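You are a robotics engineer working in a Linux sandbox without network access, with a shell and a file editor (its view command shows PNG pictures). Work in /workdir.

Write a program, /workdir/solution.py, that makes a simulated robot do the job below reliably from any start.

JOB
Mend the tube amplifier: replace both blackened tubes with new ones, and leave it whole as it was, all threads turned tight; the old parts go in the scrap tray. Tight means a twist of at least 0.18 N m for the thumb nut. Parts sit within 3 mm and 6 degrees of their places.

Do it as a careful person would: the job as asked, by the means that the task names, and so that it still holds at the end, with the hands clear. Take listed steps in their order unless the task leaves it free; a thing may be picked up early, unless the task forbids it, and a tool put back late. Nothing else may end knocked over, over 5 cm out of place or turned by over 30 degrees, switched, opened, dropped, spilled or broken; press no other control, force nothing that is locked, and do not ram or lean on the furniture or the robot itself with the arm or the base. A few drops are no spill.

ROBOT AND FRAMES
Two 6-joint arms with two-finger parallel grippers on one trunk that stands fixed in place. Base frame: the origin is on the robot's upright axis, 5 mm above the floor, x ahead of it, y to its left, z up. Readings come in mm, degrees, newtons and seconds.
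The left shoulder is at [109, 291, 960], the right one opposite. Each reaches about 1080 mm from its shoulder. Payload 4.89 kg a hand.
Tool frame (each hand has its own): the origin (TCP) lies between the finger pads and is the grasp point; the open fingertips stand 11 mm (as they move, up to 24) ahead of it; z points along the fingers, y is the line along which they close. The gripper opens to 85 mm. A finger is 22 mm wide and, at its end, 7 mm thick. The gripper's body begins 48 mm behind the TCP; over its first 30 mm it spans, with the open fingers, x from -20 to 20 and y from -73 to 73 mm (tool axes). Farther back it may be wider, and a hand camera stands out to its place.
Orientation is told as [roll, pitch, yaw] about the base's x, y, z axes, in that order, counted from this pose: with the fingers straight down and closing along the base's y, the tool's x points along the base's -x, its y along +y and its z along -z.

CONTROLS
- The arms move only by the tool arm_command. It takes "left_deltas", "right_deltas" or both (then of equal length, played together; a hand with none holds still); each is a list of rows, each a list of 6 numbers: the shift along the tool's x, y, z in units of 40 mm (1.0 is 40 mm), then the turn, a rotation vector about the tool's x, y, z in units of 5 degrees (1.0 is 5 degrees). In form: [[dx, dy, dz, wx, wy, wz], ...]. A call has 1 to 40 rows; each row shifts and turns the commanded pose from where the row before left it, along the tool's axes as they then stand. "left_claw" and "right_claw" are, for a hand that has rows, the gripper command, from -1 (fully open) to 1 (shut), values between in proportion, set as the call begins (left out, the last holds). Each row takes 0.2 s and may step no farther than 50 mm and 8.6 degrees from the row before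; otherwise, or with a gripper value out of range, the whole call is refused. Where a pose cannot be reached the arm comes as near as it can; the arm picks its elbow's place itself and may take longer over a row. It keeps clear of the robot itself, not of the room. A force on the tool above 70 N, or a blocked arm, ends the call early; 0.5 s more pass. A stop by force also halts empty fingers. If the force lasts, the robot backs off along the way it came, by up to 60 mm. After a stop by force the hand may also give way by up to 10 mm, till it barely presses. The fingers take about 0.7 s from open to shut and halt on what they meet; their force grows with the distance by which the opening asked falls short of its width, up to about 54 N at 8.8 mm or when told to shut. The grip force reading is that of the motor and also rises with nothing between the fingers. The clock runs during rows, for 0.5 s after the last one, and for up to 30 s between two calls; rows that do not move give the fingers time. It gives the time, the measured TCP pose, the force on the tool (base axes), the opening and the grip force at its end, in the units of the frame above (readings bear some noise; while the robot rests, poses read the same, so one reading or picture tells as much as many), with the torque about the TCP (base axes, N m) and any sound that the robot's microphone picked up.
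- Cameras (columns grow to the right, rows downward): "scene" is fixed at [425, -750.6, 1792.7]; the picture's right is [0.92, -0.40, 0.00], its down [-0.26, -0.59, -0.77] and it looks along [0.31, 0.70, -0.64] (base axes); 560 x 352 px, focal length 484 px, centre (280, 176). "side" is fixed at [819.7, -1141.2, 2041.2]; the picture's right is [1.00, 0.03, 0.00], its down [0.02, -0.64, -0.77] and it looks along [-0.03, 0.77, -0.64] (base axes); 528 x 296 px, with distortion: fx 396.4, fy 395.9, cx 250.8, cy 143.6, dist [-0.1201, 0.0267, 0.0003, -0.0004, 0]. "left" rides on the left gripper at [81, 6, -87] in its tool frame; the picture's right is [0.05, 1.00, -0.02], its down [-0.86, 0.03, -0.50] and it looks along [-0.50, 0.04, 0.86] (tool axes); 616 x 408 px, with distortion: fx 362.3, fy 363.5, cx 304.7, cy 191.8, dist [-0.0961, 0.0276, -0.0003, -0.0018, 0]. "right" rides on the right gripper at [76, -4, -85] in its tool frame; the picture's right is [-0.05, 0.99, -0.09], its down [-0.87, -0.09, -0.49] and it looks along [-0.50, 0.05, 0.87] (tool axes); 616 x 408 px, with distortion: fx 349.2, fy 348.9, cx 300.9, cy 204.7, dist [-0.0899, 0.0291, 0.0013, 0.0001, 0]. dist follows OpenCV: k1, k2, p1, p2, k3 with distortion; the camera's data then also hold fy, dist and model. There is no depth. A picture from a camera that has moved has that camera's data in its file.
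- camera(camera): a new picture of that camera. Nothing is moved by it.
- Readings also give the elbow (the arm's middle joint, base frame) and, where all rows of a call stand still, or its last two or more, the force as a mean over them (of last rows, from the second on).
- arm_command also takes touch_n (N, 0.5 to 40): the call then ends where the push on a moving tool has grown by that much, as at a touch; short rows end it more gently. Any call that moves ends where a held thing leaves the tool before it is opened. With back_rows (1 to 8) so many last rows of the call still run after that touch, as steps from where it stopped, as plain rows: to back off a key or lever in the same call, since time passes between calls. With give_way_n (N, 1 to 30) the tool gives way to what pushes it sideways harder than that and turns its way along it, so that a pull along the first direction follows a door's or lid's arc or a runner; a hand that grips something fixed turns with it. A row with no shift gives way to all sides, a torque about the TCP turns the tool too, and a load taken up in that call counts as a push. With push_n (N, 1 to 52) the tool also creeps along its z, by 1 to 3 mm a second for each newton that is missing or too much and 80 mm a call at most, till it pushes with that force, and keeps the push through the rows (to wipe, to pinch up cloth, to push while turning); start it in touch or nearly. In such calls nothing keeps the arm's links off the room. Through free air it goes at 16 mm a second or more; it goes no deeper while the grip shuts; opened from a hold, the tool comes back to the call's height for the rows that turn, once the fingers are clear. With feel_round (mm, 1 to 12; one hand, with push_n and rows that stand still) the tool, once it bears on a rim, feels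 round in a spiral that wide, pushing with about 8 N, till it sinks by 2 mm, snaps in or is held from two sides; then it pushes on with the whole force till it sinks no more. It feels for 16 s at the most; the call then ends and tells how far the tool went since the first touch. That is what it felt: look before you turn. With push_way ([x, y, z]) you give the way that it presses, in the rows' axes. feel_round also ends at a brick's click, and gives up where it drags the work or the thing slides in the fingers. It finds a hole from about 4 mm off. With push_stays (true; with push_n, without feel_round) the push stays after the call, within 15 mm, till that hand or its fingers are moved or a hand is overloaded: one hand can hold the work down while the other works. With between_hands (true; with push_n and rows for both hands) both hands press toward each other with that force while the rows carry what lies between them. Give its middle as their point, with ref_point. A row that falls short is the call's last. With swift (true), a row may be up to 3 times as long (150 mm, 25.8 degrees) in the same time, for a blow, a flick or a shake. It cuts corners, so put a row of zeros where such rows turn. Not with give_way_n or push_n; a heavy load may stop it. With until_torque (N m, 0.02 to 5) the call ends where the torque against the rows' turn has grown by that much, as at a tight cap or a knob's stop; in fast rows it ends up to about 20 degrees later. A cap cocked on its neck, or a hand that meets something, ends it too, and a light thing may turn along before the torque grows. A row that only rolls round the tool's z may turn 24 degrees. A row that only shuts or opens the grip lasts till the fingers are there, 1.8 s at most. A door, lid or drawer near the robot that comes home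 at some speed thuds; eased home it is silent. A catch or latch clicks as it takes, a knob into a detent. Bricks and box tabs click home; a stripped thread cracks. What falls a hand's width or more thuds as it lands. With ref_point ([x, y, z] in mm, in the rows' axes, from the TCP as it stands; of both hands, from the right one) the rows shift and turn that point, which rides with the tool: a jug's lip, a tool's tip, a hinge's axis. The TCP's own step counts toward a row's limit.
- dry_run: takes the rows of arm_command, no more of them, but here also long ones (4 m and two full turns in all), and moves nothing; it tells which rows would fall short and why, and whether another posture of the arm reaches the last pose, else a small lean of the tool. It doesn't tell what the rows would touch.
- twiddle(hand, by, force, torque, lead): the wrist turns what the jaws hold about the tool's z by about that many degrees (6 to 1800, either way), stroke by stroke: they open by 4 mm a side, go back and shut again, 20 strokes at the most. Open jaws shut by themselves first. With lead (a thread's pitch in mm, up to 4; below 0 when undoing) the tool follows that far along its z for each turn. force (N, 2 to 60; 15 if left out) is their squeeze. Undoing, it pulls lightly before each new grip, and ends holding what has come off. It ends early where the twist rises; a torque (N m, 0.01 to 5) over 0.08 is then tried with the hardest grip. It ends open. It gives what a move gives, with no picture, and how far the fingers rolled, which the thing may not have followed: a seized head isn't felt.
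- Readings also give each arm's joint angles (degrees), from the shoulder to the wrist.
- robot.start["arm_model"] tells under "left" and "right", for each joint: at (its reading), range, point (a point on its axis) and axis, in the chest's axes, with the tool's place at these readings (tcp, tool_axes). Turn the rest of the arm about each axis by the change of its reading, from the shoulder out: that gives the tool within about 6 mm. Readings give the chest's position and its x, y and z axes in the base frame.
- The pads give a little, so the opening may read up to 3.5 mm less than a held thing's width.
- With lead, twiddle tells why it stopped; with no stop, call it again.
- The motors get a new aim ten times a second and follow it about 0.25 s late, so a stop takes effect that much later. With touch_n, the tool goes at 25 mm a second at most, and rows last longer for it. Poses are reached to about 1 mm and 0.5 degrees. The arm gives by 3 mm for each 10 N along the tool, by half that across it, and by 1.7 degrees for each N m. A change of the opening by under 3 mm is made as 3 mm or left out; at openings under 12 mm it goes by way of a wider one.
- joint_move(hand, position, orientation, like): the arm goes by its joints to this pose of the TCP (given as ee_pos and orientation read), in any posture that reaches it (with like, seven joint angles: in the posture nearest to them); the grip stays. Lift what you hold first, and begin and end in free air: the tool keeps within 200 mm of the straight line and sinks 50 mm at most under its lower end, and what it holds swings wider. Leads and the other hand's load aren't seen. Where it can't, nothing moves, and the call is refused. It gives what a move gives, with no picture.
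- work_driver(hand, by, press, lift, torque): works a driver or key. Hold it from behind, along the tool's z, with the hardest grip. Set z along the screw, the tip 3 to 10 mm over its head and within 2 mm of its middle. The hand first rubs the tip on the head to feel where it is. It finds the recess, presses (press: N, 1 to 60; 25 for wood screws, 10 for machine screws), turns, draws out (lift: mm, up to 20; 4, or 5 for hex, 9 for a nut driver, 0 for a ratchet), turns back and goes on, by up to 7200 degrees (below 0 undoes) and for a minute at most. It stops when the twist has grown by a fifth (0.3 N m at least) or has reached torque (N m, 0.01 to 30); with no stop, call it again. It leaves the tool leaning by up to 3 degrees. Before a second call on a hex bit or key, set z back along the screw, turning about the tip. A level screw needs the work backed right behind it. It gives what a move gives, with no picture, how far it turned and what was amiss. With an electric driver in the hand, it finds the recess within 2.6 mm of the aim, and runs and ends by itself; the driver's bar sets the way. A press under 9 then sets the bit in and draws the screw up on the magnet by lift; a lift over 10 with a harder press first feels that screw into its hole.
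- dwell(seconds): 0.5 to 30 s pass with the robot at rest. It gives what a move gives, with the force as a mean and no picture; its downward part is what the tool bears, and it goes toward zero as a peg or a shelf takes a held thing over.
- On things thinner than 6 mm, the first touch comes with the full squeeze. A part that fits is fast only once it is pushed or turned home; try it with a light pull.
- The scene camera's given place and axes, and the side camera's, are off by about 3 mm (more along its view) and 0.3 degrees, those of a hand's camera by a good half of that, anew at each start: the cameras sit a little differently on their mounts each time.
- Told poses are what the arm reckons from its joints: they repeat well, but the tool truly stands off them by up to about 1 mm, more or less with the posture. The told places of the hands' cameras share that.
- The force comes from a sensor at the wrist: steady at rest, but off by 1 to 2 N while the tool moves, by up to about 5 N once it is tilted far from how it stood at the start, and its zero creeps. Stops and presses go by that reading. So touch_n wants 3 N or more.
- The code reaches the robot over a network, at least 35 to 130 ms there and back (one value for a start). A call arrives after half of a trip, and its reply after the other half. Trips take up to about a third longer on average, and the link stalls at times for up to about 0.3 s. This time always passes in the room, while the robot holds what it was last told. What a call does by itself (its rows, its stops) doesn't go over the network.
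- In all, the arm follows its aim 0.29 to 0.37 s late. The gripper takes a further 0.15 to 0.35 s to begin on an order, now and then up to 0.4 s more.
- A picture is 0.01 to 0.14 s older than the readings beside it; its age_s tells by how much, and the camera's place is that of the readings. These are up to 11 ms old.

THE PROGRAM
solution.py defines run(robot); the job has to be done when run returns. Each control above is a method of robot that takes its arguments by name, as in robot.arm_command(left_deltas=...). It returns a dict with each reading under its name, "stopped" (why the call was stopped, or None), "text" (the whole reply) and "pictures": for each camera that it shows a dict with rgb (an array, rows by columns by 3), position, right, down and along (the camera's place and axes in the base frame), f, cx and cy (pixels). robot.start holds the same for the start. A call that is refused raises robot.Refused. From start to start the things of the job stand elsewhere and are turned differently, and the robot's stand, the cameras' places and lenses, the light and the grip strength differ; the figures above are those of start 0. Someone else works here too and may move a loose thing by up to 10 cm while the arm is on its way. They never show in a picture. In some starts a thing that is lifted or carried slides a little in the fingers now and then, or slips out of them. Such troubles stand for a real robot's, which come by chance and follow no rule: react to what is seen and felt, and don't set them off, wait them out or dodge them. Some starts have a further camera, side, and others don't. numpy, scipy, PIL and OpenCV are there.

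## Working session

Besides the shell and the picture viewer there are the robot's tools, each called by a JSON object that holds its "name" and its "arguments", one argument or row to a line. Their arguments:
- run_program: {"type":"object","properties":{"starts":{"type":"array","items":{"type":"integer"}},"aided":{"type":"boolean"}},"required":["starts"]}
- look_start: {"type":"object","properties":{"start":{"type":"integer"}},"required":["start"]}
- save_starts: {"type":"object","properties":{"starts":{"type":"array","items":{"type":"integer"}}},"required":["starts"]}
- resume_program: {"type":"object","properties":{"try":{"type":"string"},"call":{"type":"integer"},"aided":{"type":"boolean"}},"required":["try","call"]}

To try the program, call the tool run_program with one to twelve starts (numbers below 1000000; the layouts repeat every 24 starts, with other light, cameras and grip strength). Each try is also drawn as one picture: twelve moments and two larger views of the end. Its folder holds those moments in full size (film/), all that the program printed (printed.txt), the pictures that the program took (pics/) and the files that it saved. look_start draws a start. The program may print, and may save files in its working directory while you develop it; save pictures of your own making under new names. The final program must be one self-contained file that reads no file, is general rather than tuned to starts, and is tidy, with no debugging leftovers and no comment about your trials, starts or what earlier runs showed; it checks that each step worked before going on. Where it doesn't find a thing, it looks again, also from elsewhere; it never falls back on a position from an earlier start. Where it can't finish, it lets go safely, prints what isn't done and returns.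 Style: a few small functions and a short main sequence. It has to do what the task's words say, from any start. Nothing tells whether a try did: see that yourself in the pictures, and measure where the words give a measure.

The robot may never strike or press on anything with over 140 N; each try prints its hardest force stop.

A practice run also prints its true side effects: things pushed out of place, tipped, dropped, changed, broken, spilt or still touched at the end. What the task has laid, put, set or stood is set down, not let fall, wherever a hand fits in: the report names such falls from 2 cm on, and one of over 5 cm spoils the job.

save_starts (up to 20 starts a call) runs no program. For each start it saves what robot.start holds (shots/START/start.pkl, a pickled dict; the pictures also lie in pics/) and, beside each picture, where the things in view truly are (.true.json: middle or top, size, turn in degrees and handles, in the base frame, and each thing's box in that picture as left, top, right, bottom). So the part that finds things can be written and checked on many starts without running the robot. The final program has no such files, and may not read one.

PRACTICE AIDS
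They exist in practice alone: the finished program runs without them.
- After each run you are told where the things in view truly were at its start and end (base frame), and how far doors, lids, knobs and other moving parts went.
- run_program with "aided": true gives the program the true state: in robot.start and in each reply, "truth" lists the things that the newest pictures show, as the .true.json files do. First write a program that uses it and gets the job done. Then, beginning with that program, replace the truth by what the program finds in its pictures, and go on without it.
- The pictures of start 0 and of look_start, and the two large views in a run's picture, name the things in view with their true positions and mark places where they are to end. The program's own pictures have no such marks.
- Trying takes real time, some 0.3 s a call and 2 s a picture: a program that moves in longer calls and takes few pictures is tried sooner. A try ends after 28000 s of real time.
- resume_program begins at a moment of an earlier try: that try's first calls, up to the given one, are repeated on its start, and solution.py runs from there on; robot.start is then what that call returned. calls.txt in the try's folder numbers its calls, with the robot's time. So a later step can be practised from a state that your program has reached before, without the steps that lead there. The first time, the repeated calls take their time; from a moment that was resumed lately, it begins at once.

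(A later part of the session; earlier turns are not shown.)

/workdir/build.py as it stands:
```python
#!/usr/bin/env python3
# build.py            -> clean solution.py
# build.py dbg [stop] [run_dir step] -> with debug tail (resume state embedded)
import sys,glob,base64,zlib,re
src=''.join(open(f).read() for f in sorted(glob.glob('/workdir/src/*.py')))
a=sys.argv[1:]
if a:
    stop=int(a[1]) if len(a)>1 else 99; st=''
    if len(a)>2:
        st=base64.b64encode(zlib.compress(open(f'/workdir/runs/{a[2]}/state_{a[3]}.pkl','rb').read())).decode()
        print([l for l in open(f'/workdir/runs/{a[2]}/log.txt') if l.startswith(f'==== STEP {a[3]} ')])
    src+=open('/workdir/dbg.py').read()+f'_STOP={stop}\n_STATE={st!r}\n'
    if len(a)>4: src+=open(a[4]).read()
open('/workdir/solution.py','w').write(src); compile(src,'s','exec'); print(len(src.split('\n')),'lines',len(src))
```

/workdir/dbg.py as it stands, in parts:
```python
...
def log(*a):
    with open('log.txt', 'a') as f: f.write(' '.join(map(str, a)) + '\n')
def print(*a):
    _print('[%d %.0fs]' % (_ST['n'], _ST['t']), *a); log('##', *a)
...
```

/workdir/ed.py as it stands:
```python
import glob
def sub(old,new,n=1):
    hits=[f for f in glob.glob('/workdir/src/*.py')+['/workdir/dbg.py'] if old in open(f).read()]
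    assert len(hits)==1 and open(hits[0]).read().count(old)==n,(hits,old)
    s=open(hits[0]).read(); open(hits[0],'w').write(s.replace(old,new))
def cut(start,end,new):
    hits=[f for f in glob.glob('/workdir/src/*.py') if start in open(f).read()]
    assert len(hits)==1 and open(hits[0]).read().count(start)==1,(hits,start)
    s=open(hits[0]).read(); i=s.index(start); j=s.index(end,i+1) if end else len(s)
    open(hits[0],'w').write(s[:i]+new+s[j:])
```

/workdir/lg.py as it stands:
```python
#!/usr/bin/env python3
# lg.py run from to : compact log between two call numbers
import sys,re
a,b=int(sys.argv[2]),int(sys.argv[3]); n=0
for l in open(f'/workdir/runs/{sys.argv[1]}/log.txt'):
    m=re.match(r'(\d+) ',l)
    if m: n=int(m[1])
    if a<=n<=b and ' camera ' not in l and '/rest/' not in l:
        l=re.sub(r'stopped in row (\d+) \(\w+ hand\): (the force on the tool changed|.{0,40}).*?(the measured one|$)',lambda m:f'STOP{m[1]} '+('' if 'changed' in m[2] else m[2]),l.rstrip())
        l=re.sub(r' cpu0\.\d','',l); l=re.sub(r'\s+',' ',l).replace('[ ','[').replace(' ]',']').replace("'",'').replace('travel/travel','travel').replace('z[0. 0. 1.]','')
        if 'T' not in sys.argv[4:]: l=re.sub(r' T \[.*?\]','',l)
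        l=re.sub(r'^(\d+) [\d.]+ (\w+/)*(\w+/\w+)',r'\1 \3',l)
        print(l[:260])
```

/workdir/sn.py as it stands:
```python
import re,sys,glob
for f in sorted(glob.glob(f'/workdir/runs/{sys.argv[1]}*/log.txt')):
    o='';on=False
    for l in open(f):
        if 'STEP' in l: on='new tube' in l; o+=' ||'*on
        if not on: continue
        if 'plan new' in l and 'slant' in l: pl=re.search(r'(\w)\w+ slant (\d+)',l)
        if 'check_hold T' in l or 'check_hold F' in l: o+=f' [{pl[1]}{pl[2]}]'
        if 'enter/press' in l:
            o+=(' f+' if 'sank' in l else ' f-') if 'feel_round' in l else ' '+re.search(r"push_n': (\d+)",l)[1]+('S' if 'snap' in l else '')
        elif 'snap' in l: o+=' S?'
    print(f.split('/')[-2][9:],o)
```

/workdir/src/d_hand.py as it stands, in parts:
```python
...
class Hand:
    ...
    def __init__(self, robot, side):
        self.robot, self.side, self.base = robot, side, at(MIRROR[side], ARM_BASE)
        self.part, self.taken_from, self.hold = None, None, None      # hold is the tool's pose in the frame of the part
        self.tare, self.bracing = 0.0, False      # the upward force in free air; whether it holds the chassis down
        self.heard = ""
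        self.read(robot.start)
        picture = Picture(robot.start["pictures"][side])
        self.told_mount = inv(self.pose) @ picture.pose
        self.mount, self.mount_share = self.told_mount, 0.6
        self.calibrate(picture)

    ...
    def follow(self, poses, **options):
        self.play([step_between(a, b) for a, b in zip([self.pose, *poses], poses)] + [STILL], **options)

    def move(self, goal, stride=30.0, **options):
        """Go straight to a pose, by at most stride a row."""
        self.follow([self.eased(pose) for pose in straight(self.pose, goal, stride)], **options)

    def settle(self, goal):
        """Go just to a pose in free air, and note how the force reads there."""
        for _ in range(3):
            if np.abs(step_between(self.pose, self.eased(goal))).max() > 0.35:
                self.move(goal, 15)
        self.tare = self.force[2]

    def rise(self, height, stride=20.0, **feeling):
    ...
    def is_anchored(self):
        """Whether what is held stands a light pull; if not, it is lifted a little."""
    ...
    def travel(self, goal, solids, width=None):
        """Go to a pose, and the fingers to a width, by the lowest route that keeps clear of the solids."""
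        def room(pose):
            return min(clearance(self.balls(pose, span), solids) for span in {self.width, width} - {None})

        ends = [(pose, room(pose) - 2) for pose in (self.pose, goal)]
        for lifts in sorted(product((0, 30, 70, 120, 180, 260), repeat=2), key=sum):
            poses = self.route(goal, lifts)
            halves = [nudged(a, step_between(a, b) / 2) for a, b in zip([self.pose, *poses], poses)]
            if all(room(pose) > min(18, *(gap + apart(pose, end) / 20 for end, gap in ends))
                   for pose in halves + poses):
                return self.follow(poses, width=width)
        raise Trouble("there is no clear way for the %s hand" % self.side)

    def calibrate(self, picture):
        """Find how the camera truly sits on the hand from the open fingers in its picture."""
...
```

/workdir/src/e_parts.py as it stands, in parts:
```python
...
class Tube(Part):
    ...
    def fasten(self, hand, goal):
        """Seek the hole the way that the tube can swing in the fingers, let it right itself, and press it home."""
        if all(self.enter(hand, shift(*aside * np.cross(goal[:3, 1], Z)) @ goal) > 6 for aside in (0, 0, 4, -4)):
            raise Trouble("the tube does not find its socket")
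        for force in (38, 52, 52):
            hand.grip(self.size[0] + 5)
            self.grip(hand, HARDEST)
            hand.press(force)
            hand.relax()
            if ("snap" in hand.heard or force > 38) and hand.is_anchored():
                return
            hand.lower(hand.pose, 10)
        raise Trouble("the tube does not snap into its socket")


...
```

```bash
cd /workdir && python - <<'E'
from ed import *
sub('''        """Go just to a pose in free air, and note how the force reads there."""
''','''        """Go just to a pose that is near."""
''')
sub('''                self.move(goal, 15)
        self.tare = self.force[2]
''','''                self.move(goal, 15)
''')
sub('''                return self.follow(poses, width=width)
''','''                self.follow(poses, width=width)
                self.tare = self.force[2]
                return
''')
E
python sn.py 032 | cut -c1-200; ./lg.py 032_start111 325 371 | cut -c1-150 | grep -v "settle/\|refit chassis\|grip/grip\|rise/move . [1-6] \|view/\|fasten/grip\|TEXT"
```

```text
101  || [l45] S? || [l65] [l55] f- S?
105  || [l45] S? S? S? || [l91] [l55] f+ S?
106  || [l65] f+ S? || [r55] f+ S? [r55] [r55] f+ S?
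109  || [l55] S? || [r55] [r55] f+ S?
110  || [l120] [l45] S? || [l120] [l55] f+ S?
111  || [l120] [l35] S? || [l45] f+ S? S? S? [l45] [l55] S?
112  || [l65] f+ S? || [r55] [r55] S? S?
115  || [l45] S? || [l105] [l55] f+ S?
325 approach/travel l 21 W37.6 -> [957. 203.5 831.9] [-0.4 46.5 -116.] F [-2. 3.5 2.] w 37.6 g 0.1
 refit new tube 0.88 [987.3 275.9 764.4] y64.2 z[-0.44 -0.9 0.01]
 plan new tube -3.6 left slant 45 take [11.7 43.4 -106.8] put [15.7 42.7 67.5] at [876.1 336. 828.8] y-115.0 
327 grasp/travel l 2 W37.6 -> [965.3 230.2 810.6] [0.1 44.9 -116.1] F [-2. 2.5 1.6] w 37.6 g 0.1
328 grasp/lower l 25 {touch_n: 4} -> [964.8 230.1 777.1] [0.3 44.5 -115.5] F [-2. 2.8 2.9] w 37.6 g 0.0 STOP13 
 take part in tool [26.5 0. 46.2] y0.0 z[-0.71 -0. -0.7]
334 put/travel l 24 -> [869.3 321.8 975.] [0.4 -45.8 64.9] F [-1.6 2.9 0.7] w 29.2 g 49.1
 check_hold True 0.71 part in tool [27.8 -0.1 41.4] y-0.0 z[-0.69 0. -0.73] cpu1.0
336 put/move l 2 -> [872.9 328.4 972.9] [0. -43.4 64.7] F [-2.1 2.4 1.2] w 29.2 g 49.3
337 enter/lower l 20 {touch_n: 4} -> [872.3 328.4 895.9] [0. -43.4 65.2] F [-1.9 2.9 1.7] w 29.2 g 48.9
341 enter/lower l 13 {touch_n: 4} -> [872.5 329.1 885.3] [-0.1 -43.5 65.2] F [-1.2 2.7 2.1] w 29.2 g 48.7 STOP5 
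342 enter/press l 10 {push_n: 10, feel_round: 4} -> [872.6 326.9 883.5] [0.2 -43.6 64.2] F [-2.2 3.1 1.9] w 29.2 g 48.8 STOP10 it sank and bears again
345 fasten/press l 10 {push_n: 38} -> [872.9 326.7 883.4] [-0.2 -43.5 64.4] F [-6. 7.1 38.5] w 29.2 g 83.2
350 fasten/lower l 9 {touch_n: 4} -> [872.4 326.9 883.6] [-0.2 -43.6 64.4] F [-1.8 3.3 3.1] w 29.2 g 82.7 STOP5 
353 fasten/press l 10 {push_n: 52} -> [871.9 325.8 882.2] [-0.7 -43.8 65.1] F [-17.5 1.3 41.6] w 29.2 g 83.2
359 rise/move l 9 {touch_n: 5} -> [872.9 327.3 886.9] [0.1 -43.7 64.1] F [-1.8 2.7 1.3] w 29.2 g 82.8 pop
360 fasten/lower l 9 {touch_n: 4} -> [872.8 326.6 883.5] [0.1 -43.7 64.1] F [-1.8 2.7 2.4] w 29.2 g 82.4 STOP7 
363 fasten/press l 10 {push_n: 52} -> [872.5 325.5 882.2] [-0.6 -43.8 64.8] F [-2.9 4.4 43.8] w 29.2 g 83.1 snap
368 rise/move l 9 {touch_n: 5} -> [872.7 326.5 883.2] [-0.2 -44.1 64.5] F [-2.8 3.2 3.9] w 29.2 g 82.6 STOP8 
369 rise/move l 9 {touch_n: 5} -> [873. 327.3 887.9] [-0.1 -43.8 64.3] F [-2.2 2.5 1.1] w 29.2 g 82.8
370 fasten/lower l 9 {touch_n: 4} -> [872.9 326.8 883.3] [-0.1 -43.9 64.3] F [-2.2 2.4 2.4] w 29.2 g 82.5 STOP8 
## Trying anew, as the tube does not snap into its socket
371 rise/move l 9 {touch_n: 5} -> [873.1 327. 888.3] [-0.1 -43.9 64.3] F [-1.9 3. 1.2] w 29.2 g 82.8
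```

```bash
cd /workdir && ./lg.py 032_start111 353 369 | cut -c1-130 | grep -v "grip" ; grep -h "is_anchored" runs/02[89]*/log.txt runs/032*/log.txt | grep -c "pop"; grep "is_anchored" runs/02[89]*/log.txt runs/032*/log.txt | grep  "pop" | cut -c1-80;  grep -h "fasten/is_anchored" runs/02[89]*/log.txt runs/032*/log.txt | grep -o "stopped in row [0-9]*" | sort | uniq -c; ./lg.py 032_start111 400 420 | grep "press\|touch_n: 5" | cut -c1-150
```

```text
353 fasten/press l 10 {push_n: 52} -> [871.9 325.8 882.2] [-0.7 -43.8 65.1] F [-17.5 1.3 41.6] w 29.2 g 83.2
354 rise/move l 5 -> [872.4 325.7 882.2] [-0.3 -44.2 64.7] F [-9.3 3.1 25.5] w 29.2 g 82.4 snap
355 rise/move l 3 -> [872.4 325.7 882.2] [-0.3 -44.2 64.6] F [-7.7 2.2 14.9] w 29.2 g 82.6
356 rise/move l 3 -> [872.4 325.7 882.2] [-0.3 -44.2 64.6] F [-7.3 1.2 6.1] w 29.2 g 83.1
357 rise/move l 2 -> [872.6 325.7 881.9] [-0.2 -44.2 64.5] F [-6.4 0.9 5.7] w 29.2 g 82.7
358 rise/move l 2 -> [872.6 325.7 881.9] [-0.2 -44.2 64.5] F [-6.2 0.3 1.5] w 29.2 g 83.3
359 rise/move l 9 {touch_n: 5} -> [872.9 327.3 886.9] [0.1 -43.7 64.1] F [-1.8 2.7 1.3] w 29.2 g 82.8 pop
360 fasten/lower l 9 {touch_n: 4} -> [872.8 326.6 883.5] [0.1 -43.7 64.1] F [-1.8 2.7 2.4] w 29.2 g 82.4 STOP7 
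363 fasten/press l 10 {push_n: 52} -> [872.5 325.5 882.2] [-0.6 -43.8 64.8] F [-2.9 4.4 43.8] w 29.2 g 83.1 snap
364 rise/move l 5 -> [872.4 325.6 882.] [-0.4 -44.3 64.8] F [-8.5 2.8 26.8] w 29.2 g 82.6
365 rise/move l 3 -> [872.4 325.7 882.] [-0.4 -44.3 64.7] F [-6.7 -0.4 15.5] w 29.2 g 82.7
366 rise/move l 3 -> [872.4 325.7 882.] [-0.4 -44.3 64.6] F [-5.7 -1.3 5.9] w 29.2 g 82.6
367 rise/move l 2 -> [872.4 325.7 882.] [-0.3 -44.3 64.6] F [-5.5 -1.9 4.4] w 29.2 g 82.2
368 rise/move l 9 {touch_n: 5} -> [872.7 326.5 883.2] [-0.2 -44.1 64.5] F [-2.8 3.2 3.9] w 29.2 g 82.6 STOP8 
369 rise/move l 9 {touch_n: 5} -> [873. 327.3 887.9] [-0.1 -43.8 64.3] F [-2.2 2.5 1.1] w 29.2 g 82.8
3
runs/032_start111/log.txt:359 784.6 fasten/is_anchored/rise/move l 9  {'touch_n'
runs/032_start111/log.txt:368 799.6 fasten/is_anchored/rise/move l 9  {'touch_n'
runs/032_start112/log.txt:358 850.6 fasten/is_anchored/rise/move r 9  {'touch_n'
      6 stopped in row 1
      1 stopped in row 2
      3 stopped in row 3
     10 stopped in row 4
      9 stopped in row 5
     11 stopped in row 6
     14 stopped in row 7
      5 stopped in row 8
      6 stopped in row 9
403 fasten/press l 10 {push_n: 38} -> [871.4 323.3 876.7] [1. -57.9 64.9] F [-11.2 9.5 37.7] w 29.2 g 82.5 snap
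407 rise/move l 9 {touch_n: 5} -> [871.7 323.3 876.7] [0.9 -57.8 64.7] F [-3.2 4. 2.] w 29.2 g 82.5 STOP9 
```

```bash
cd /workdir && python - <<'E'
import glob,re,collections
C=collections.Counter()
for f in sorted(glob.glob('runs/02[789]*/log.txt')+glob.glob('runs/032*/log.txt')):
    cur=None; seq=''
    for l in list(open(f))+['==== STEP']:
        if l.startswith('==== STEP') or ' put/release/grip' in l or l.startswith('##'):
            if cur and seq: C[re.sub(r'[+]+','+',seq)]+=1
            seq=''
            if l.startswith('===='): cur='new tube' in l
        elif cur and re.match(r'\d+ [\d.]+ ',l):
            if 'fasten/press' in l and 'feel_round' not in l: seq+=' P'
            if l.rstrip().endswith('snap'): seq+='s'
            if l.rstrip().endswith('pop'): seq+='o'
            if 'fasten/is_anchored' in l: seq+='+' if 'stopped in' in l else '-'
for k,v in C.most_common(): print(v,k)
E
cat runs/0[23]*/log.txt | grep -E "^[0-9]+ [0-9.]+ " | grep -oE "(one|[0-9]) +[a-z][a-z ,;]*$" | sed -E 's/^(one|[0-9]) +//' | grep -v "^a\|stopped\|the " | sort | uniq -c | sort -rn | head
```

```text
32 s+
29  Ps+
3 s P+
1 --
1 -s+
1 ----
1 +sos+
1  Ps- P+
1  Ps P+
1  Pso+- Pso+- Ps+
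1  P P- P-
1  P Pso- Pso+-
1  Pso+- Ps+
     97 pop
     92 snap
      2 thud
```

```bash
cd /workdir && python - <<'E'
from ed import *
sub('''            if ("snap" in hand.heard or force > 38) and hand.is_anchored():
''','''            if hand.heard.endswith("snap") or force > 38 and hand.is_anchored() and not hand.heard.endswith("pop"):
''')
sub('''        self.heard = ""
''','''        self.heard = ""                           # the sounds since it took the part
''')
E
./build.py dbg && rm -rf src_37 && cp -r src src_37
```

```text
1672 lines 81240
```

{"name": "run_program", "arguments": {
  "starts": [120,121,122,124,125,126,129,130,131,132,133,134],
  "aided": true
}}

```text
start 120: the program ran to its end; ended at 1494 s after 783 calls; force stops 0; side effects: none; picture: runs/037_start120/film.png
truly, at the start (base frame, mm): tube cage middle [843.0, 258.0, 846.0], turned -73.0 degrees; red-based tube middle [838.0, 67.0, 787.0], turned -53.0 degrees; red-based tube middle [918.0, -27.0, 759.0], turned -84.0 degrees; thumb nut middle [826.0, 316.0, 905.0], turned -73.0 degrees; thumb nut middle [860.0, 200.0, 906.0], turned -165.0 degrees; blackened tube middle [836.0, 283.0, 839.0], turned -73.0 degrees; blackened tube middle [851.0, 233.0, 839.0], turned -73.0 degrees; scrap tray top [743.0, 63.0, 748.0], turned 93.0 degrees
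truly, at the end (base frame, mm): tube cage middle [843.0, 258.0, 846.0], turned 106.0 degrees; red-based tube middle [851.0, 233.0, 839.0], turned -133.0 degrees; red-based tube middle [836.0, 284.0, 839.0], turned 116.0 degrees; thumb nut middle [826.0, 316.0, 905.0], turned -3.0 degrees; thumb nut middle [860.0, 201.0, 905.0], turned -103.0 degrees; blackened tube middle [742.0, 87.0, 763.0], turned 82.0 degrees; blackened tube middle [744.0, 37.0, 763.0], turned 101.0 degrees; scrap tray top [744.0, 63.0, 748.0], turned 93.0 degrees
[156 390s] Trying anew, as stopped in row 17 (left hand): the held thing left the tool; the commanded pose is now the measured one
[782 1491s] done to step 13

start 121: the program ran to its end; ended at 1387 s after 748 calls; force stops 0; side effects: none; picture: runs/037_start121/film.png
truly, at the start (base frame, mm): tube cage middle [771.0, 392.0, 846.0], turned -102.0 degrees; red-based tube middle [891.0, 345.0, 761.0], turned -103.0 degrees; red-based tube middle [889.0, -7.0, 753.0], turned -75.0 degrees; thumb nut middle [784.0, 449.0, 905.0], turned -57.0 degrees; thumb nut middle [758.0, 335.0, 905.0], turned -27.0 degrees; blackened tube middle [776.0, 417.0, 839.0], turned -102.0 degrees; blackened tube middle [765.0, 367.0, 839.0], turned -102.0 degrees; scrap tray top [713.0, 212.0, 750.0], turned -103.0 degrees; scrap tray middle [713.0, 212.0, 761.0], turned -103.0 degrees
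truly, at the end (base frame, mm): tube cage middle [770.0, 393.0, 846.0], turned -103.0 degrees; red-based tube middle [765.0, 367.0, 839.0], turned -116.0 degrees; red-based tube middle [777.0, 417.0, 839.0], turned 89.0 degrees; thumb nut middle [784.0, 449.0, 903.0], turned 173.0 degrees; thumb nut middle [758.0, 335.0, 903.0], turned -146.0 degrees; blackened tube middle [710.0, 193.0, 765.0], turned -109.0 degrees; blackened tube middle [718.0, 238.0, 765.0], turned -46.0 degrees; scrap tray top [713.0, 212.0, 750.0], turned -103.0 degrees
[747 1384s] done to step 13

start 122: the program ran to its end; ended at 1237 s after 591 calls; force stops 0; side effects: none; picture: runs/037_start122/film.png
truly, at the start (base frame, mm): tube cage middle [855.0, 86.0, 844.0], turned -113.0 degrees; red-based tube middle [1044.0, -92.0, 752.0], turned -179.0 degrees; red-based tube middle [924.0, -142.0, 760.0], turned 90.0 degrees; thumb nut middle [878.0, 139.0, 901.0], turned -162.0 degrees; thumb nut middle [832.0, 33.0, 901.0], turned -112.0 degrees; blackened tube middle [865.0, 109.0, 837.0], turned -113.0 degrees; blackened tube middle [845.0, 63.0, 837.0], turned -113.0 degrees; scrap tray top [767.0, -170.0, 749.0], turned -126.0 degrees
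truly, at the end (base frame, mm): tube retainer middle [856.0, 86.0, 885.0], turned -114.0 degrees; tube cage middle [855.0, 86.0, 844.0], turned -115.0 degrees; red-based tube middle [846.0, 63.0, 837.0], turned -88.0 degrees; red-based tube middle [866.0, 109.0, 837.0], turned 39.0 degrees; thumb nut middle [879.0, 139.0, 901.0], turned -165.0 degrees; thumb nut middle [832.0, 34.0, 901.0], turned -67.0 degrees; blackened tube middle [750.0, -191.0, 764.0], turned -123.0 degrees; blackened tube middle [781.0, -144.0, 764.0], turned 44.0 degrees; scrap tray top [768.0, -170.0, 749.0], turned -126.0 degrees
[590 1233s] done to step 13

start 124: the program ran to its end; ended at 1255 s after 581 calls; force stops 0; side effects: none; picture: runs/037_start124/film.png
truly, at the start (base frame, mm): tube cage middle [870.0, 170.0, 852.0], turned -75.0 degrees; red-based tube middle [943.0, -53.0, 761.0], turned -171.0 degrees; red-based tube middle [928.0, -146.0, 761.0], turned -115.0 degrees; thumb nut middle [855.0, 230.0, 912.0], turned 122.0 degrees; thumb nut middle [886.0, 110.0, 912.0], turned -75.0 degrees; blackened tube middle [863.0, 196.0, 844.0], turned -75.0 degrees; blackened tube middle [877.0, 144.0, 844.0], turned -75.0 degrees; scrap tray top [773.0, -60.0, 749.0], turned -66.0 degrees; amplifier chassis middle [854.0, 207.0, 831.0], turned -75.0 degrees
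truly, at the end (base frame, mm): tube cage middle [872.0, 170.0, 851.0], turned -75.0 degrees; red-based tube middle [878.0, 143.0, 844.0], turned -43.0 degrees; red-based tube middle [864.0, 196.0, 844.0], turned -97.0 degrees; thumb nut middle [855.0, 230.0, 912.0], turned -130.0 degrees; thumb nut middle [887.0, 110.0, 912.0], turned -1.0 degrees; blackened tube middle [762.0, -36.0, 765.0], turned 120.0 degrees; blackened tube middle [779.0, -76.0, 765.0], turned -61.0 degrees; scrap tray top [773.0, -60.0, 749.0], turned -66.0 degrees
[580 1252s] done to step 13

start 125: the program ran to its end; ended at 1305 s after 630 calls; force stops 0; side effects: none; picture: runs/037_start125/film.png
truly, at the start (base frame, mm): tube cage middle [759.0, 245.0, 854.0], turned -89.0 degrees; red-based tube middle [812.0, 127.0, 766.0], turned -157.0 degrees; red-based tube middle [795.0, -65.0, 757.0], turned -177.0 degrees; thumb nut middle [757.0, 306.0, 916.0], turned -143.0 degrees; thumb nut middle [760.0, 184.0, 915.0], turned -22.0 degrees; blackened tube middle [758.0, 272.0, 847.0], turned -89.0 degrees; blackened tube middle [759.0, 218.0, 847.0], turned -89.0 degrees; scrap tray top [692.0, 67.0, 754.0], turned -94.0 degrees; amplifier chassis middle [752.0, 284.0, 834.0], turned -89.0 degrees
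truly, at the end (base frame, mm): tube cage middle [760.0, 245.0, 854.0], turned -89.0 degrees; red-based tube middle [761.0, 218.0, 847.0], turned -75.0 degrees; red-based tube middle [760.0, 271.0, 847.0], turned 93.0 degrees; thumb nut middle [759.0, 306.0, 914.0], turned 8.0 degrees; thumb nut middle [762.0, 184.0, 914.0], turned 165.0 degrees; blackened tube middle [696.0, 89.0, 770.0], turned -90.0 degrees; blackened tube middle [694.0, 50.0, 770.0], turned 76.0 degrees; scrap tray top [691.0, 67.0, 754.0], turned -93.0 degrees
[278 633s] Trying anew, as neither hand can get at the new tube
[285 651s] Trying anew, as neither hand can get at the new tube
[306 713s] Trying anew, as neither hand can get at the new tube
[629 1302s] done to step 13

start 126: the program ran to its end; ended at 1338 s after 637 calls; force stops 0; side effects: none; picture: runs/037_start126/film.png
truly, at the start (base frame, mm): tube cage middle [706.0, 427.0, 851.0], turned -79.0 degrees; red-based tube middle [864.0, 294.0, 762.0], turned -4.0 degrees; red-based tube middle [831.0, 120.0, 760.0], turned -92.0 degrees; thumb nut middle [695.0, 486.0, 910.0], turned 131.0 degrees; thumb nut middle [717.0, 368.0, 911.0], turned 47.0 degrees; blackened tube middle [701.0, 452.0, 844.0], turned -79.0 degrees; blackened tube middle [711.0, 401.0, 844.0], turned -79.0 degrees; scrap tray top [674.0, 207.0, 753.0], turned 52.0 degrees
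truly, at the end (base frame, mm): tube retainer middle [707.0, 428.0, 893.0], turned -79.0 degrees; tube cage middle [707.0, 427.0, 851.0], turned -80.0 degrees; red-based tube middle [702.0, 453.0, 844.0], turned 82.0 degrees; red-based tube middle [712.0, 402.0, 844.0], turned -70.0 degrees; thumb nut middle [696.0, 486.0, 910.0], turned -67.0 degrees; thumb nut middle [718.0, 369.0, 910.0], turned -40.0 degrees; blackened tube middle [660.0, 188.0, 768.0], turned -124.0 degrees; blackened tube middle [691.0, 226.0, 768.0], turned 48.0 degrees; scrap tray top [675.0, 208.0, 753.0], turned 52.0 degrees; amplifier chassis middle [694.0, 464.0, 832.0], turned -79.0 degrees
[352 818s] Trying anew, as the fingers have missed the retainer bar
[636 1335s] done to step 13

start 129: the program ran to its end; ended at 1279 s after 581 calls; force stops 0; side effects: none; picture: runs/037_start129/film.png
truly, at the start (base frame, mm): tube cage middle [818.0, 255.0, 845.0], turned -88.0 degrees; red-based tube middle [929.0, 50.0, 756.0], turned 23.0 degrees; red-based tube middle [854.0, -33.0, 755.0], turned -160.0 degrees; thumb nut middle [816.0, 316.0, 905.0], turned -110.0 degrees; thumb nut middle [820.0, 195.0, 904.0], turned -88.0 degrees; blackened tube middle [817.0, 282.0, 837.0], turned -88.0 degrees; blackened tube middle [819.0, 229.0, 837.0], turned -88.0 degrees; scrap tray top [761.0, 29.0, 745.0], turned 161.0 degrees
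truly, at the end (base frame, mm): tube retainer middle [818.0, 256.0, 887.0], turned -88.0 degrees; tube cage middle [819.0, 255.0, 845.0], turned -88.0 degrees; red-based tube middle [819.0, 229.0, 837.0], turned -98.0 degrees; red-based tube middle [817.0, 282.0, 837.0], turned -155.0 degrees; thumb nut middle [816.0, 316.0, 904.0], turned 16.0 degrees; thumb nut middle [820.0, 195.0, 904.0], turned -96.0 degrees; blackened tube middle [787.0, 18.0, 760.0], turned 59.0 degrees; blackened tube middle [741.0, 36.0, 760.0], turned 170.0 degrees; scrap tray top [762.0, 29.0, 745.0], turned 162.0 degrees
[580 1276s] done to step 13

start 130: the program ran to its end; ended at 1506 s after 713 calls; force stops 0; side effects: none; picture: runs/037_start130/film.png
truly, at the start (base frame, mm): tube cage middle [908.0, 263.0, 858.0], turned -103.0 degrees; red-based tube middle [946.0, 69.0, 770.0], turned 56.0 degrees; red-based tube middle [778.0, -131.0, 761.0], turned -123.0 degrees; thumb nut middle [922.0, 321.0, 918.0], turned -43.0 degrees; thumb nut middle [894.0, 204.0, 917.0], turned 2.0 degrees; blackened tube middle [914.0, 288.0, 850.0], turned -103.0 degrees; blackened tube middle [902.0, 237.0, 850.0], turned -103.0 degrees; scrap tray top [762.0, 88.0, 759.0], turned 167.0 degrees; teal band t-shirt middle [712.0, -318.0, 777.0], its own corners (two of the hem, then the upper outer ends) [[634.0, -303.0, 747.0], [706.0, -312.0, 747.0], [735.0, -425.0, 747.0], [677.0, -230.0, 747.0]], the middle of its top edge [787.0, -360.0, 751.0], 20% lying open
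truly, at the end (base frame, mm): tube retainer middle [909.0, 260.0, 900.0], turned -104.0 degrees; tube cage middle [908.0, 260.0, 858.0], turned -105.0 degrees; red-based tube middle [902.0, 235.0, 850.0], turned 166.0 degrees; red-based tube middle [915.0, 286.0, 850.0], turned 32.0 degrees; thumb nut middle [923.0, 320.0, 917.0], turned -132.0 degrees; thumb nut middle [894.0, 202.0, 917.0], turned -46.0 degrees; blackened tube middle [787.0, 80.0, 774.0], turned 169.0 degrees; blackened tube middle [742.0, 91.0, 774.0], turned -23.0 degrees; scrap tray top [763.0, 88.0, 759.0], turned 167.0 degrees
[288 700s] Trying anew, as the new tube is not where it was seen
[319 804s] Trying anew, as the new tube is not where it was seen
[712 1502s] done to step 13

start 131: the program ran to its end; ended at 1416 s after 797 calls; force stops 0; side effects: none; picture: runs/037_start131/film.png
truly, at the start (base frame, mm): tube cage middle [873.0, 80.0, 846.0], turned -94.0 degrees; red-based tube middle [838.0, -93.0, 789.0], turned -13.0 degrees; red-based tube middle [844.0, -216.0, 754.0], turned 93.0 degrees; thumb nut middle [877.0, 138.0, 903.0], turned 77.0 degrees; thumb nut middle [870.0, 23.0, 903.0], turned 143.0 degrees; blackened tube middle [875.0, 105.0, 839.0], turned -94.0 degrees; scrap tray top [751.0, -98.0, 752.0], turned 80.0 degrees
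truly, at the end (base frame, mm): tube cage middle [874.0, 79.0, 846.0], turned -94.0 degrees; red-based tube middle [872.0, 54.0, 839.0], turned -101.0 degrees; red-based tube middle [876.0, 103.0, 839.0], turned -162.0 degrees; thumb nut middle [878.0, 136.0, 902.0], turned -164.0 degrees; thumb nut middle [870.0, 21.0, 902.0], turned -46.0 degrees; blackened tube middle [755.0, -76.0, 766.0], turned 61.0 degrees; blackened tube middle [748.0, -114.0, 766.0], turned -95.0 degrees; scrap tray top [752.0, -98.0, 752.0], turned 80.0 degrees
[796 1412s] done to step 13

start 132: the program ran to its end; ended at 673 s after 294 calls; force stops 0; side effects: the hand isn't clear of wj retainer; picture: runs/037_start132/film.png
truly, at the start (base frame, mm): tube cage middle [764.0, 325.0, 854.0], turned -89.0 degrees; red-based tube middle [890.0, 145.0, 764.0], turned -113.0 degrees; red-based tube middle [865.0, 46.0, 765.0], turned 95.0 degrees; thumb nut middle [763.0, 386.0, 914.0], turned 17.0 degrees; thumb nut middle [765.0, 264.0, 914.0], turned -89.0 degrees; blackened tube middle [764.0, 351.0, 846.0], turned -89.0 degrees; blackened tube middle [764.0, 298.0, 846.0], turned -89.0 degrees; scrap tray top [696.0, 122.0, 754.0], turned 68.0 degrees; amplifier chassis middle [757.0, 364.0, 834.0], turned -89.0 degrees
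truly, at the end (base frame, mm): tube retainer middle [887.0, 517.0, 746.0], turned -86.0 degrees; tube cage middle [734.0, 781.0, 794.0], turned -179.0 degrees; red-based tube middle [890.0, 145.0, 764.0], turned -113.0 degrees; red-based tube middle [865.0, 46.0, 765.0], turned 104.0 degrees; thumb nut middle [681.0, 601.0, 756.0], turned -30.0 degrees; thumb nut middle [753.0, 601.0, 756.0], turned -125.0 degrees; blackened tube middle [763.0, 351.0, 846.0], turned -89.0 degrees; blackened tube middle [764.0, 298.0, 846.0], turned -89.0 degrees; scrap tray top [696.0, 122.0, 754.0], turned 68.0 degrees; amplifier chassis middle [757.0, 364.0, 834.0], turned -89.0 degrees; repair board middle [744.0, 345.0, 752.0], turned -87.0 degrees; amplifier leaflet middle [1174.0, 297.0, 874.0], turned -87.0 degrees; scrap tray middle [696.0, 122.0, 765.0], turned 68.0 degrees
[125 299s] Trying anew, as stopped in row 18 (left hand): the held thing left the tool; the commanded pose is now the measured one
[152 357s] Trying anew, as stopped in row 11 (left hand): the held thing left the tool; the commanded pose is now the measured one
[170 404s] Trying anew, as the fingers meet something on their way to the retainer bar
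[183 429s] Trying anew, as the fingers have missed the retainer bar
[194 456s] Trying anew, as the fingers have missed the retainer bar
[207 485s] Trying anew, as the fingers have missed the retainer bar
[220 514s] Trying anew, as the fingers have missed the retainer bar
[233 542s] Trying anew, as the fingers have missed the retainer bar
[244 566s] Trying anew, as the fingers have missed the retainer bar
[257 595s] Trying anew, as the fingers have missed the retainer bar
[268 618s] Trying anew, as the fingers have missed the retainer bar
[281 648s] Trying anew, as the fingers have missed the retainer bar
[294 673s] Trying anew, as the fingers have missed the retainer bar
[294 673s] FAILED Traceback (most recent call last):
  File "solution.py", line 1664, in run
    work(bench, action, part)
    ~~~~^^^^^^^^^^^^^^^^^^^^^
  File "solution.py", line 1570, in work
    raise Trouble("the %s cannot be brought to its place" % part.name)
<run_path>.Trouble: the retainer bar cannot be brought to its place

start 133: the program ran to its end; ended at 1431 s after 713 calls; force stops 0; side effects: none; picture: runs/037_start133/film.png
truly, at the start (base frame, mm): tube cage middle [887.0, 158.0, 840.0], turned -93.0 degrees; red-based tube middle [833.0, 33.0, 756.0], turned -164.0 degrees; red-based tube middle [949.0, -63.0, 756.0], turned 121.0 degrees; thumb nut middle [890.0, 216.0, 896.0], turned 72.0 degrees; thumb nut middle [884.0, 100.0, 896.0], turned -93.0 degrees; blackened tube middle [888.0, 183.0, 832.0], turned -93.0 degrees; blackened tube middle [886.0, 133.0, 832.0], turned -93.0 degrees; scrap tray top [796.0, -72.0, 745.0], turned -170.0 degrees; scrap tray middle [796.0, -72.0, 757.0], turned -170.0 degrees
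truly, at the end (base frame, mm): tube cage middle [888.0, 159.0, 840.0], turned -94.0 degrees; red-based tube middle [889.0, 183.0, 832.0], turned -155.0 degrees; red-based tube middle [887.0, 133.0, 832.0], turned -96.0 degrees; thumb nut middle [891.0, 216.0, 896.0], turned -16.0 degrees; thumb nut middle [885.0, 101.0, 896.0], turned 174.0 degrees; blackened tube middle [767.0, -78.0, 760.0], turned 6.0 degrees; blackened tube middle [811.0, -81.0, 760.0], turned 4.0 degrees; scrap tray top [797.0, -72.0, 745.0], turned -170.0 degrees
[712 1427s] done to step 13

start 134: the program ran to its end; ended at 1159 s after 554 calls; force stops 0; side effects: none; picture: runs/037_start134/film.png
truly, at the start (base frame, mm): tube cage middle [828.0, 338.0, 860.0], turned -105.0 degrees; red-based tube middle [1091.0, 318.0, 762.0], turned 3.0 degrees; red-based tube middle [866.0, 69.0, 771.0], turned 27.0 degrees; thumb nut middle [844.0, 397.0, 920.0], turned -28.0 degrees; thumb nut middle [812.0, 279.0, 920.0], turned -144.0 degrees; blackened tube middle [835.0, 363.0, 852.0], turned -105.0 degrees; blackened tube middle [821.0, 312.0, 852.0], turned -105.0 degrees; scrap tray top [743.0, 180.0, 759.0], turned -104.0 degrees
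truly, at the end (base frame, mm): tube cage middle [828.0, 338.0, 860.0], turned -106.0 degrees; red-based tube middle [820.0, 313.0, 852.0], turned 71.0 degrees; red-based tube middle [835.0, 364.0, 852.0], turned 46.0 degrees; thumb nut middle [844.0, 397.0, 919.0], turned -36.0 degrees; thumb nut middle [811.0, 280.0, 919.0], turned -141.0 degrees; blackened tube middle [750.0, 204.0, 774.0], turned -103.0 degrees; blackened tube middle [734.0, 154.0, 775.0], turned -100.0 degrees; scrap tray top [744.0, 185.0, 759.0], turned -105.0 degrees
[385 827s] Trying anew, as the fingers have missed the retainer bar
[553 1156s] done to step 13
```

```bash
cd /workdir; ./lg.py 037_start132 152 194 | cut -c1-150 | grep -v "settle/\|refit chassis\|recover/\|view/"; ls runs/037_start132/look_1[5-9]*| xargs -n1 basename | tr '\n' ' '
```

```text
152 put/travel l 14 -> [894.5 578.5 851.2] [0.1 0.2 91.] F [0. 0. -0.5] w 15.1 g 0.0 STOP11 the held thing left the tool; the comman thud
## Trying anew, as STOP11 the held thing left the tool; the comman
153 release/grip l 1 W28.7 -> [894.5 578.1 851.3] [0.1 0.2 91.] F [-0.2 0.1 -0.5] w 29.3 g 0.1
154 rise/move l 4 -> [894.2 578.2 891.2] [0.1 0.2 91.] F [0.2 0.1 -0.7] w 29.3 g 0.1
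155 release/move l 3 -> [894.5 578.6 926.4] [0.1 0.1 91.] F [0.2 0.5 -0.5] w 29.3 g 0.0
 spot retainer bar 0.64 [884.2 516.8 752.9] y2.9 z[0.02 0.02 1.] cpu2.8
 refit retainer bar 0.01 [897.1 577.9 835.1] y7.0 
 spot retainer bar 0.98 [884.8 514.5 748.5] y3.6 z[-0. 0.03 1.] cpu2.8
 refit retainer bar 0.26 [889.8 573.2 835.3] y-1.4 
 plan retainer bar -3.2 left slant 0 take [-0.4 -1.6 77.2] put [0. 0. 66.8] at [914. 655. 759.6] y0.9 
161 approach/travel l 17 W33.7 -> [885.2 514.7 840.4] [0. 1.5 93.1] F [0. 0.3 0.9] w 34.1 g 0.1
 refit retainer bar 0.52 [885.2 518. 748.1] y3.4 z[-0. 0.03 1.]
 spot retainer bar 0.73 [880.1 517. 756.1] y3.6 z[-0.08 -0.01 1.] cpu3.0
 refit retainer bar 0.45 [883.9 515.9 748.6] y3.7 z[-0. 0.03 1.]
 spot retainer bar 0.97 [884.9 515.2 746.8] y3.4 z[-0. 0.06 1.] cpu2.8
 refit retainer bar 0.96 [884.8 515.7 748.7] y3.3 z[-0. 0.03 1.]
 plan retainer bar -3.1 left slant 0 take [-0.9 -3.4 76.4] put [0. 0. 66.8] at [914. 655. 759.6] y0.9 
167 approach/travel l 24 W33.7 -> [885.7 518. 837.7] [0. 3.6 93.5] F [-0.1 0.4 0.1] w 34.3 g 0.0
 refit retainer bar 0.63 [884.8 517.5 746.4] y3.5 z[-0. 0.06 1.]
 plan retainer bar -3.0 left slant 0 take [-1. -3.4 76.3] put [0. 0. 66.8] at [914. 655. 759.6] y0.9 
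169 grasp/travel l 3 W33.7 -> [884.7 518.6 796.1] [0.1 3.6 93.4] F [0.3 0.6 0.4] w 34.3 g 0.0
170 grasp/lower l 24 {touch_n: 4} -> [885. 518.6 773.3] [0.2 3.5 93.4] F [1. 0.8 1.] w 34.3 g 0.1 STOP7 
## Trying anew, as the fingers meet something on their way to the retainer bar
172 rise/move l 5 -> [885.1 518.5 818.4] [0.1 3.5 93.4] F [0.5 0.3 -0.6] w 38.4 g 0.1
 spot retainer bar 0.95 [885.4 520.6 746.7] y3.4 z[0.01 -0.06 1.] cpu3.0
 refit retainer bar 0.77 [885.4 519. 746.4] y3.3 z[-0. 0.06 1.]
 plan retainer bar -3.8 left slant 0 take [0.2 3.7 78.4] put [0. 0. 66.8] at [914. 655. 759.6] y0.9 
176 approach/travel l 5 W33.7 -> [886.3 517.9 837.] [0.7 -4. 93.] F [0. 0.2 0.3] w 34.3 g 0.1
 refit retainer bar 0.71 [884.7 519.2 746.9] y3.2 z[0.01 -0.06 1.]
 plan retainer bar -3.9 left slant 0 take [0.2 3.7 78.2] put [0. 0. 66.8] at [914. 655. 759.6] y0.9 
178 grasp/travel l 3 W33.7 -> [884.9 518.1 797.7] [0.8 -3.5 93.5] F [0.1 0.4 0.9] w 34.3 g 0.1
179 grasp/lower l 24 {touch_n: 4} -> [884.8 518. 773.4] [0.4 -3.4 93.] F [0. 0. 1.6] w 34.3 g 0.0 STOP7 
183 grip/grip l 1 W14.7 -> [884.9 517.5 775.9] [0.8 -3.6 93.] F [-0.1 -0.2 -0.1] w 15.1 g 0.0
## Trying anew, as the fingers have missed the retainer bar
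185 rise/move l 4 -> [884.7 517.5 820.3] [0.8 -3.5 93.] F [-0.1 0.7 -0.5] w 19.2 g 0.1
 spot retainer bar 0.98 [887.5 518.2 751.3] y4.3 z[-0. 0. 1.] cpu3.0
 refit retainer bar 0.98 [887.6 519.7 746.2] y4.4 z[0.02 -0.06 1.]
 plan retainer bar -3.6 left slant 0 take [0. -0.2 -101.8] put [-0. -0. -112.2] at [914. 637. 759.6] y0.9 
189 approach/travel l 25 W33.7 -> [888. 518.7 841.4] [-0.1 -0.3 -85.8] F [0. 0.2 0.4] w 33.6 g 0.0
 refit retainer bar 0.94 [886.5 517.9 750.9] y4.3 z[-0. 0. 1.]
 plan retainer bar -3.6 left slant 0 take [0. -0.2 -101.8] put [-0. -0. -112.2] at [914. 637. 759.6] y0.9 
191 grasp/travel l 3 W33.7 -> [886.7 517.7 801.5] [0.4 0. -85.8] F [-0.2 0.4 0.7] w 33.6 g 0.1
192 grasp/lower l 24 {touch_n: 4} -> [885.9 518.3 773.] [0.1 -0.5 -85.8] F [0.3 -0.2 0.6] w 33.6 g 0.0 STOP8 
194 grip/grip l 1 W14.7 -> [886.7 518. 775.6] [0. 0.1 -85.4] F [-0.1 0. 0.2] w 14.4 g 0.0
## Trying anew, as the fingers have missed the retainer bar
look_157.pkl look_159.pkl look_162.pkl look_164.pkl look_166.pkl look_168.pkl look_175.pkl look_177.pkl look_188.pkl look_190.pkl look_199.pkl 
```

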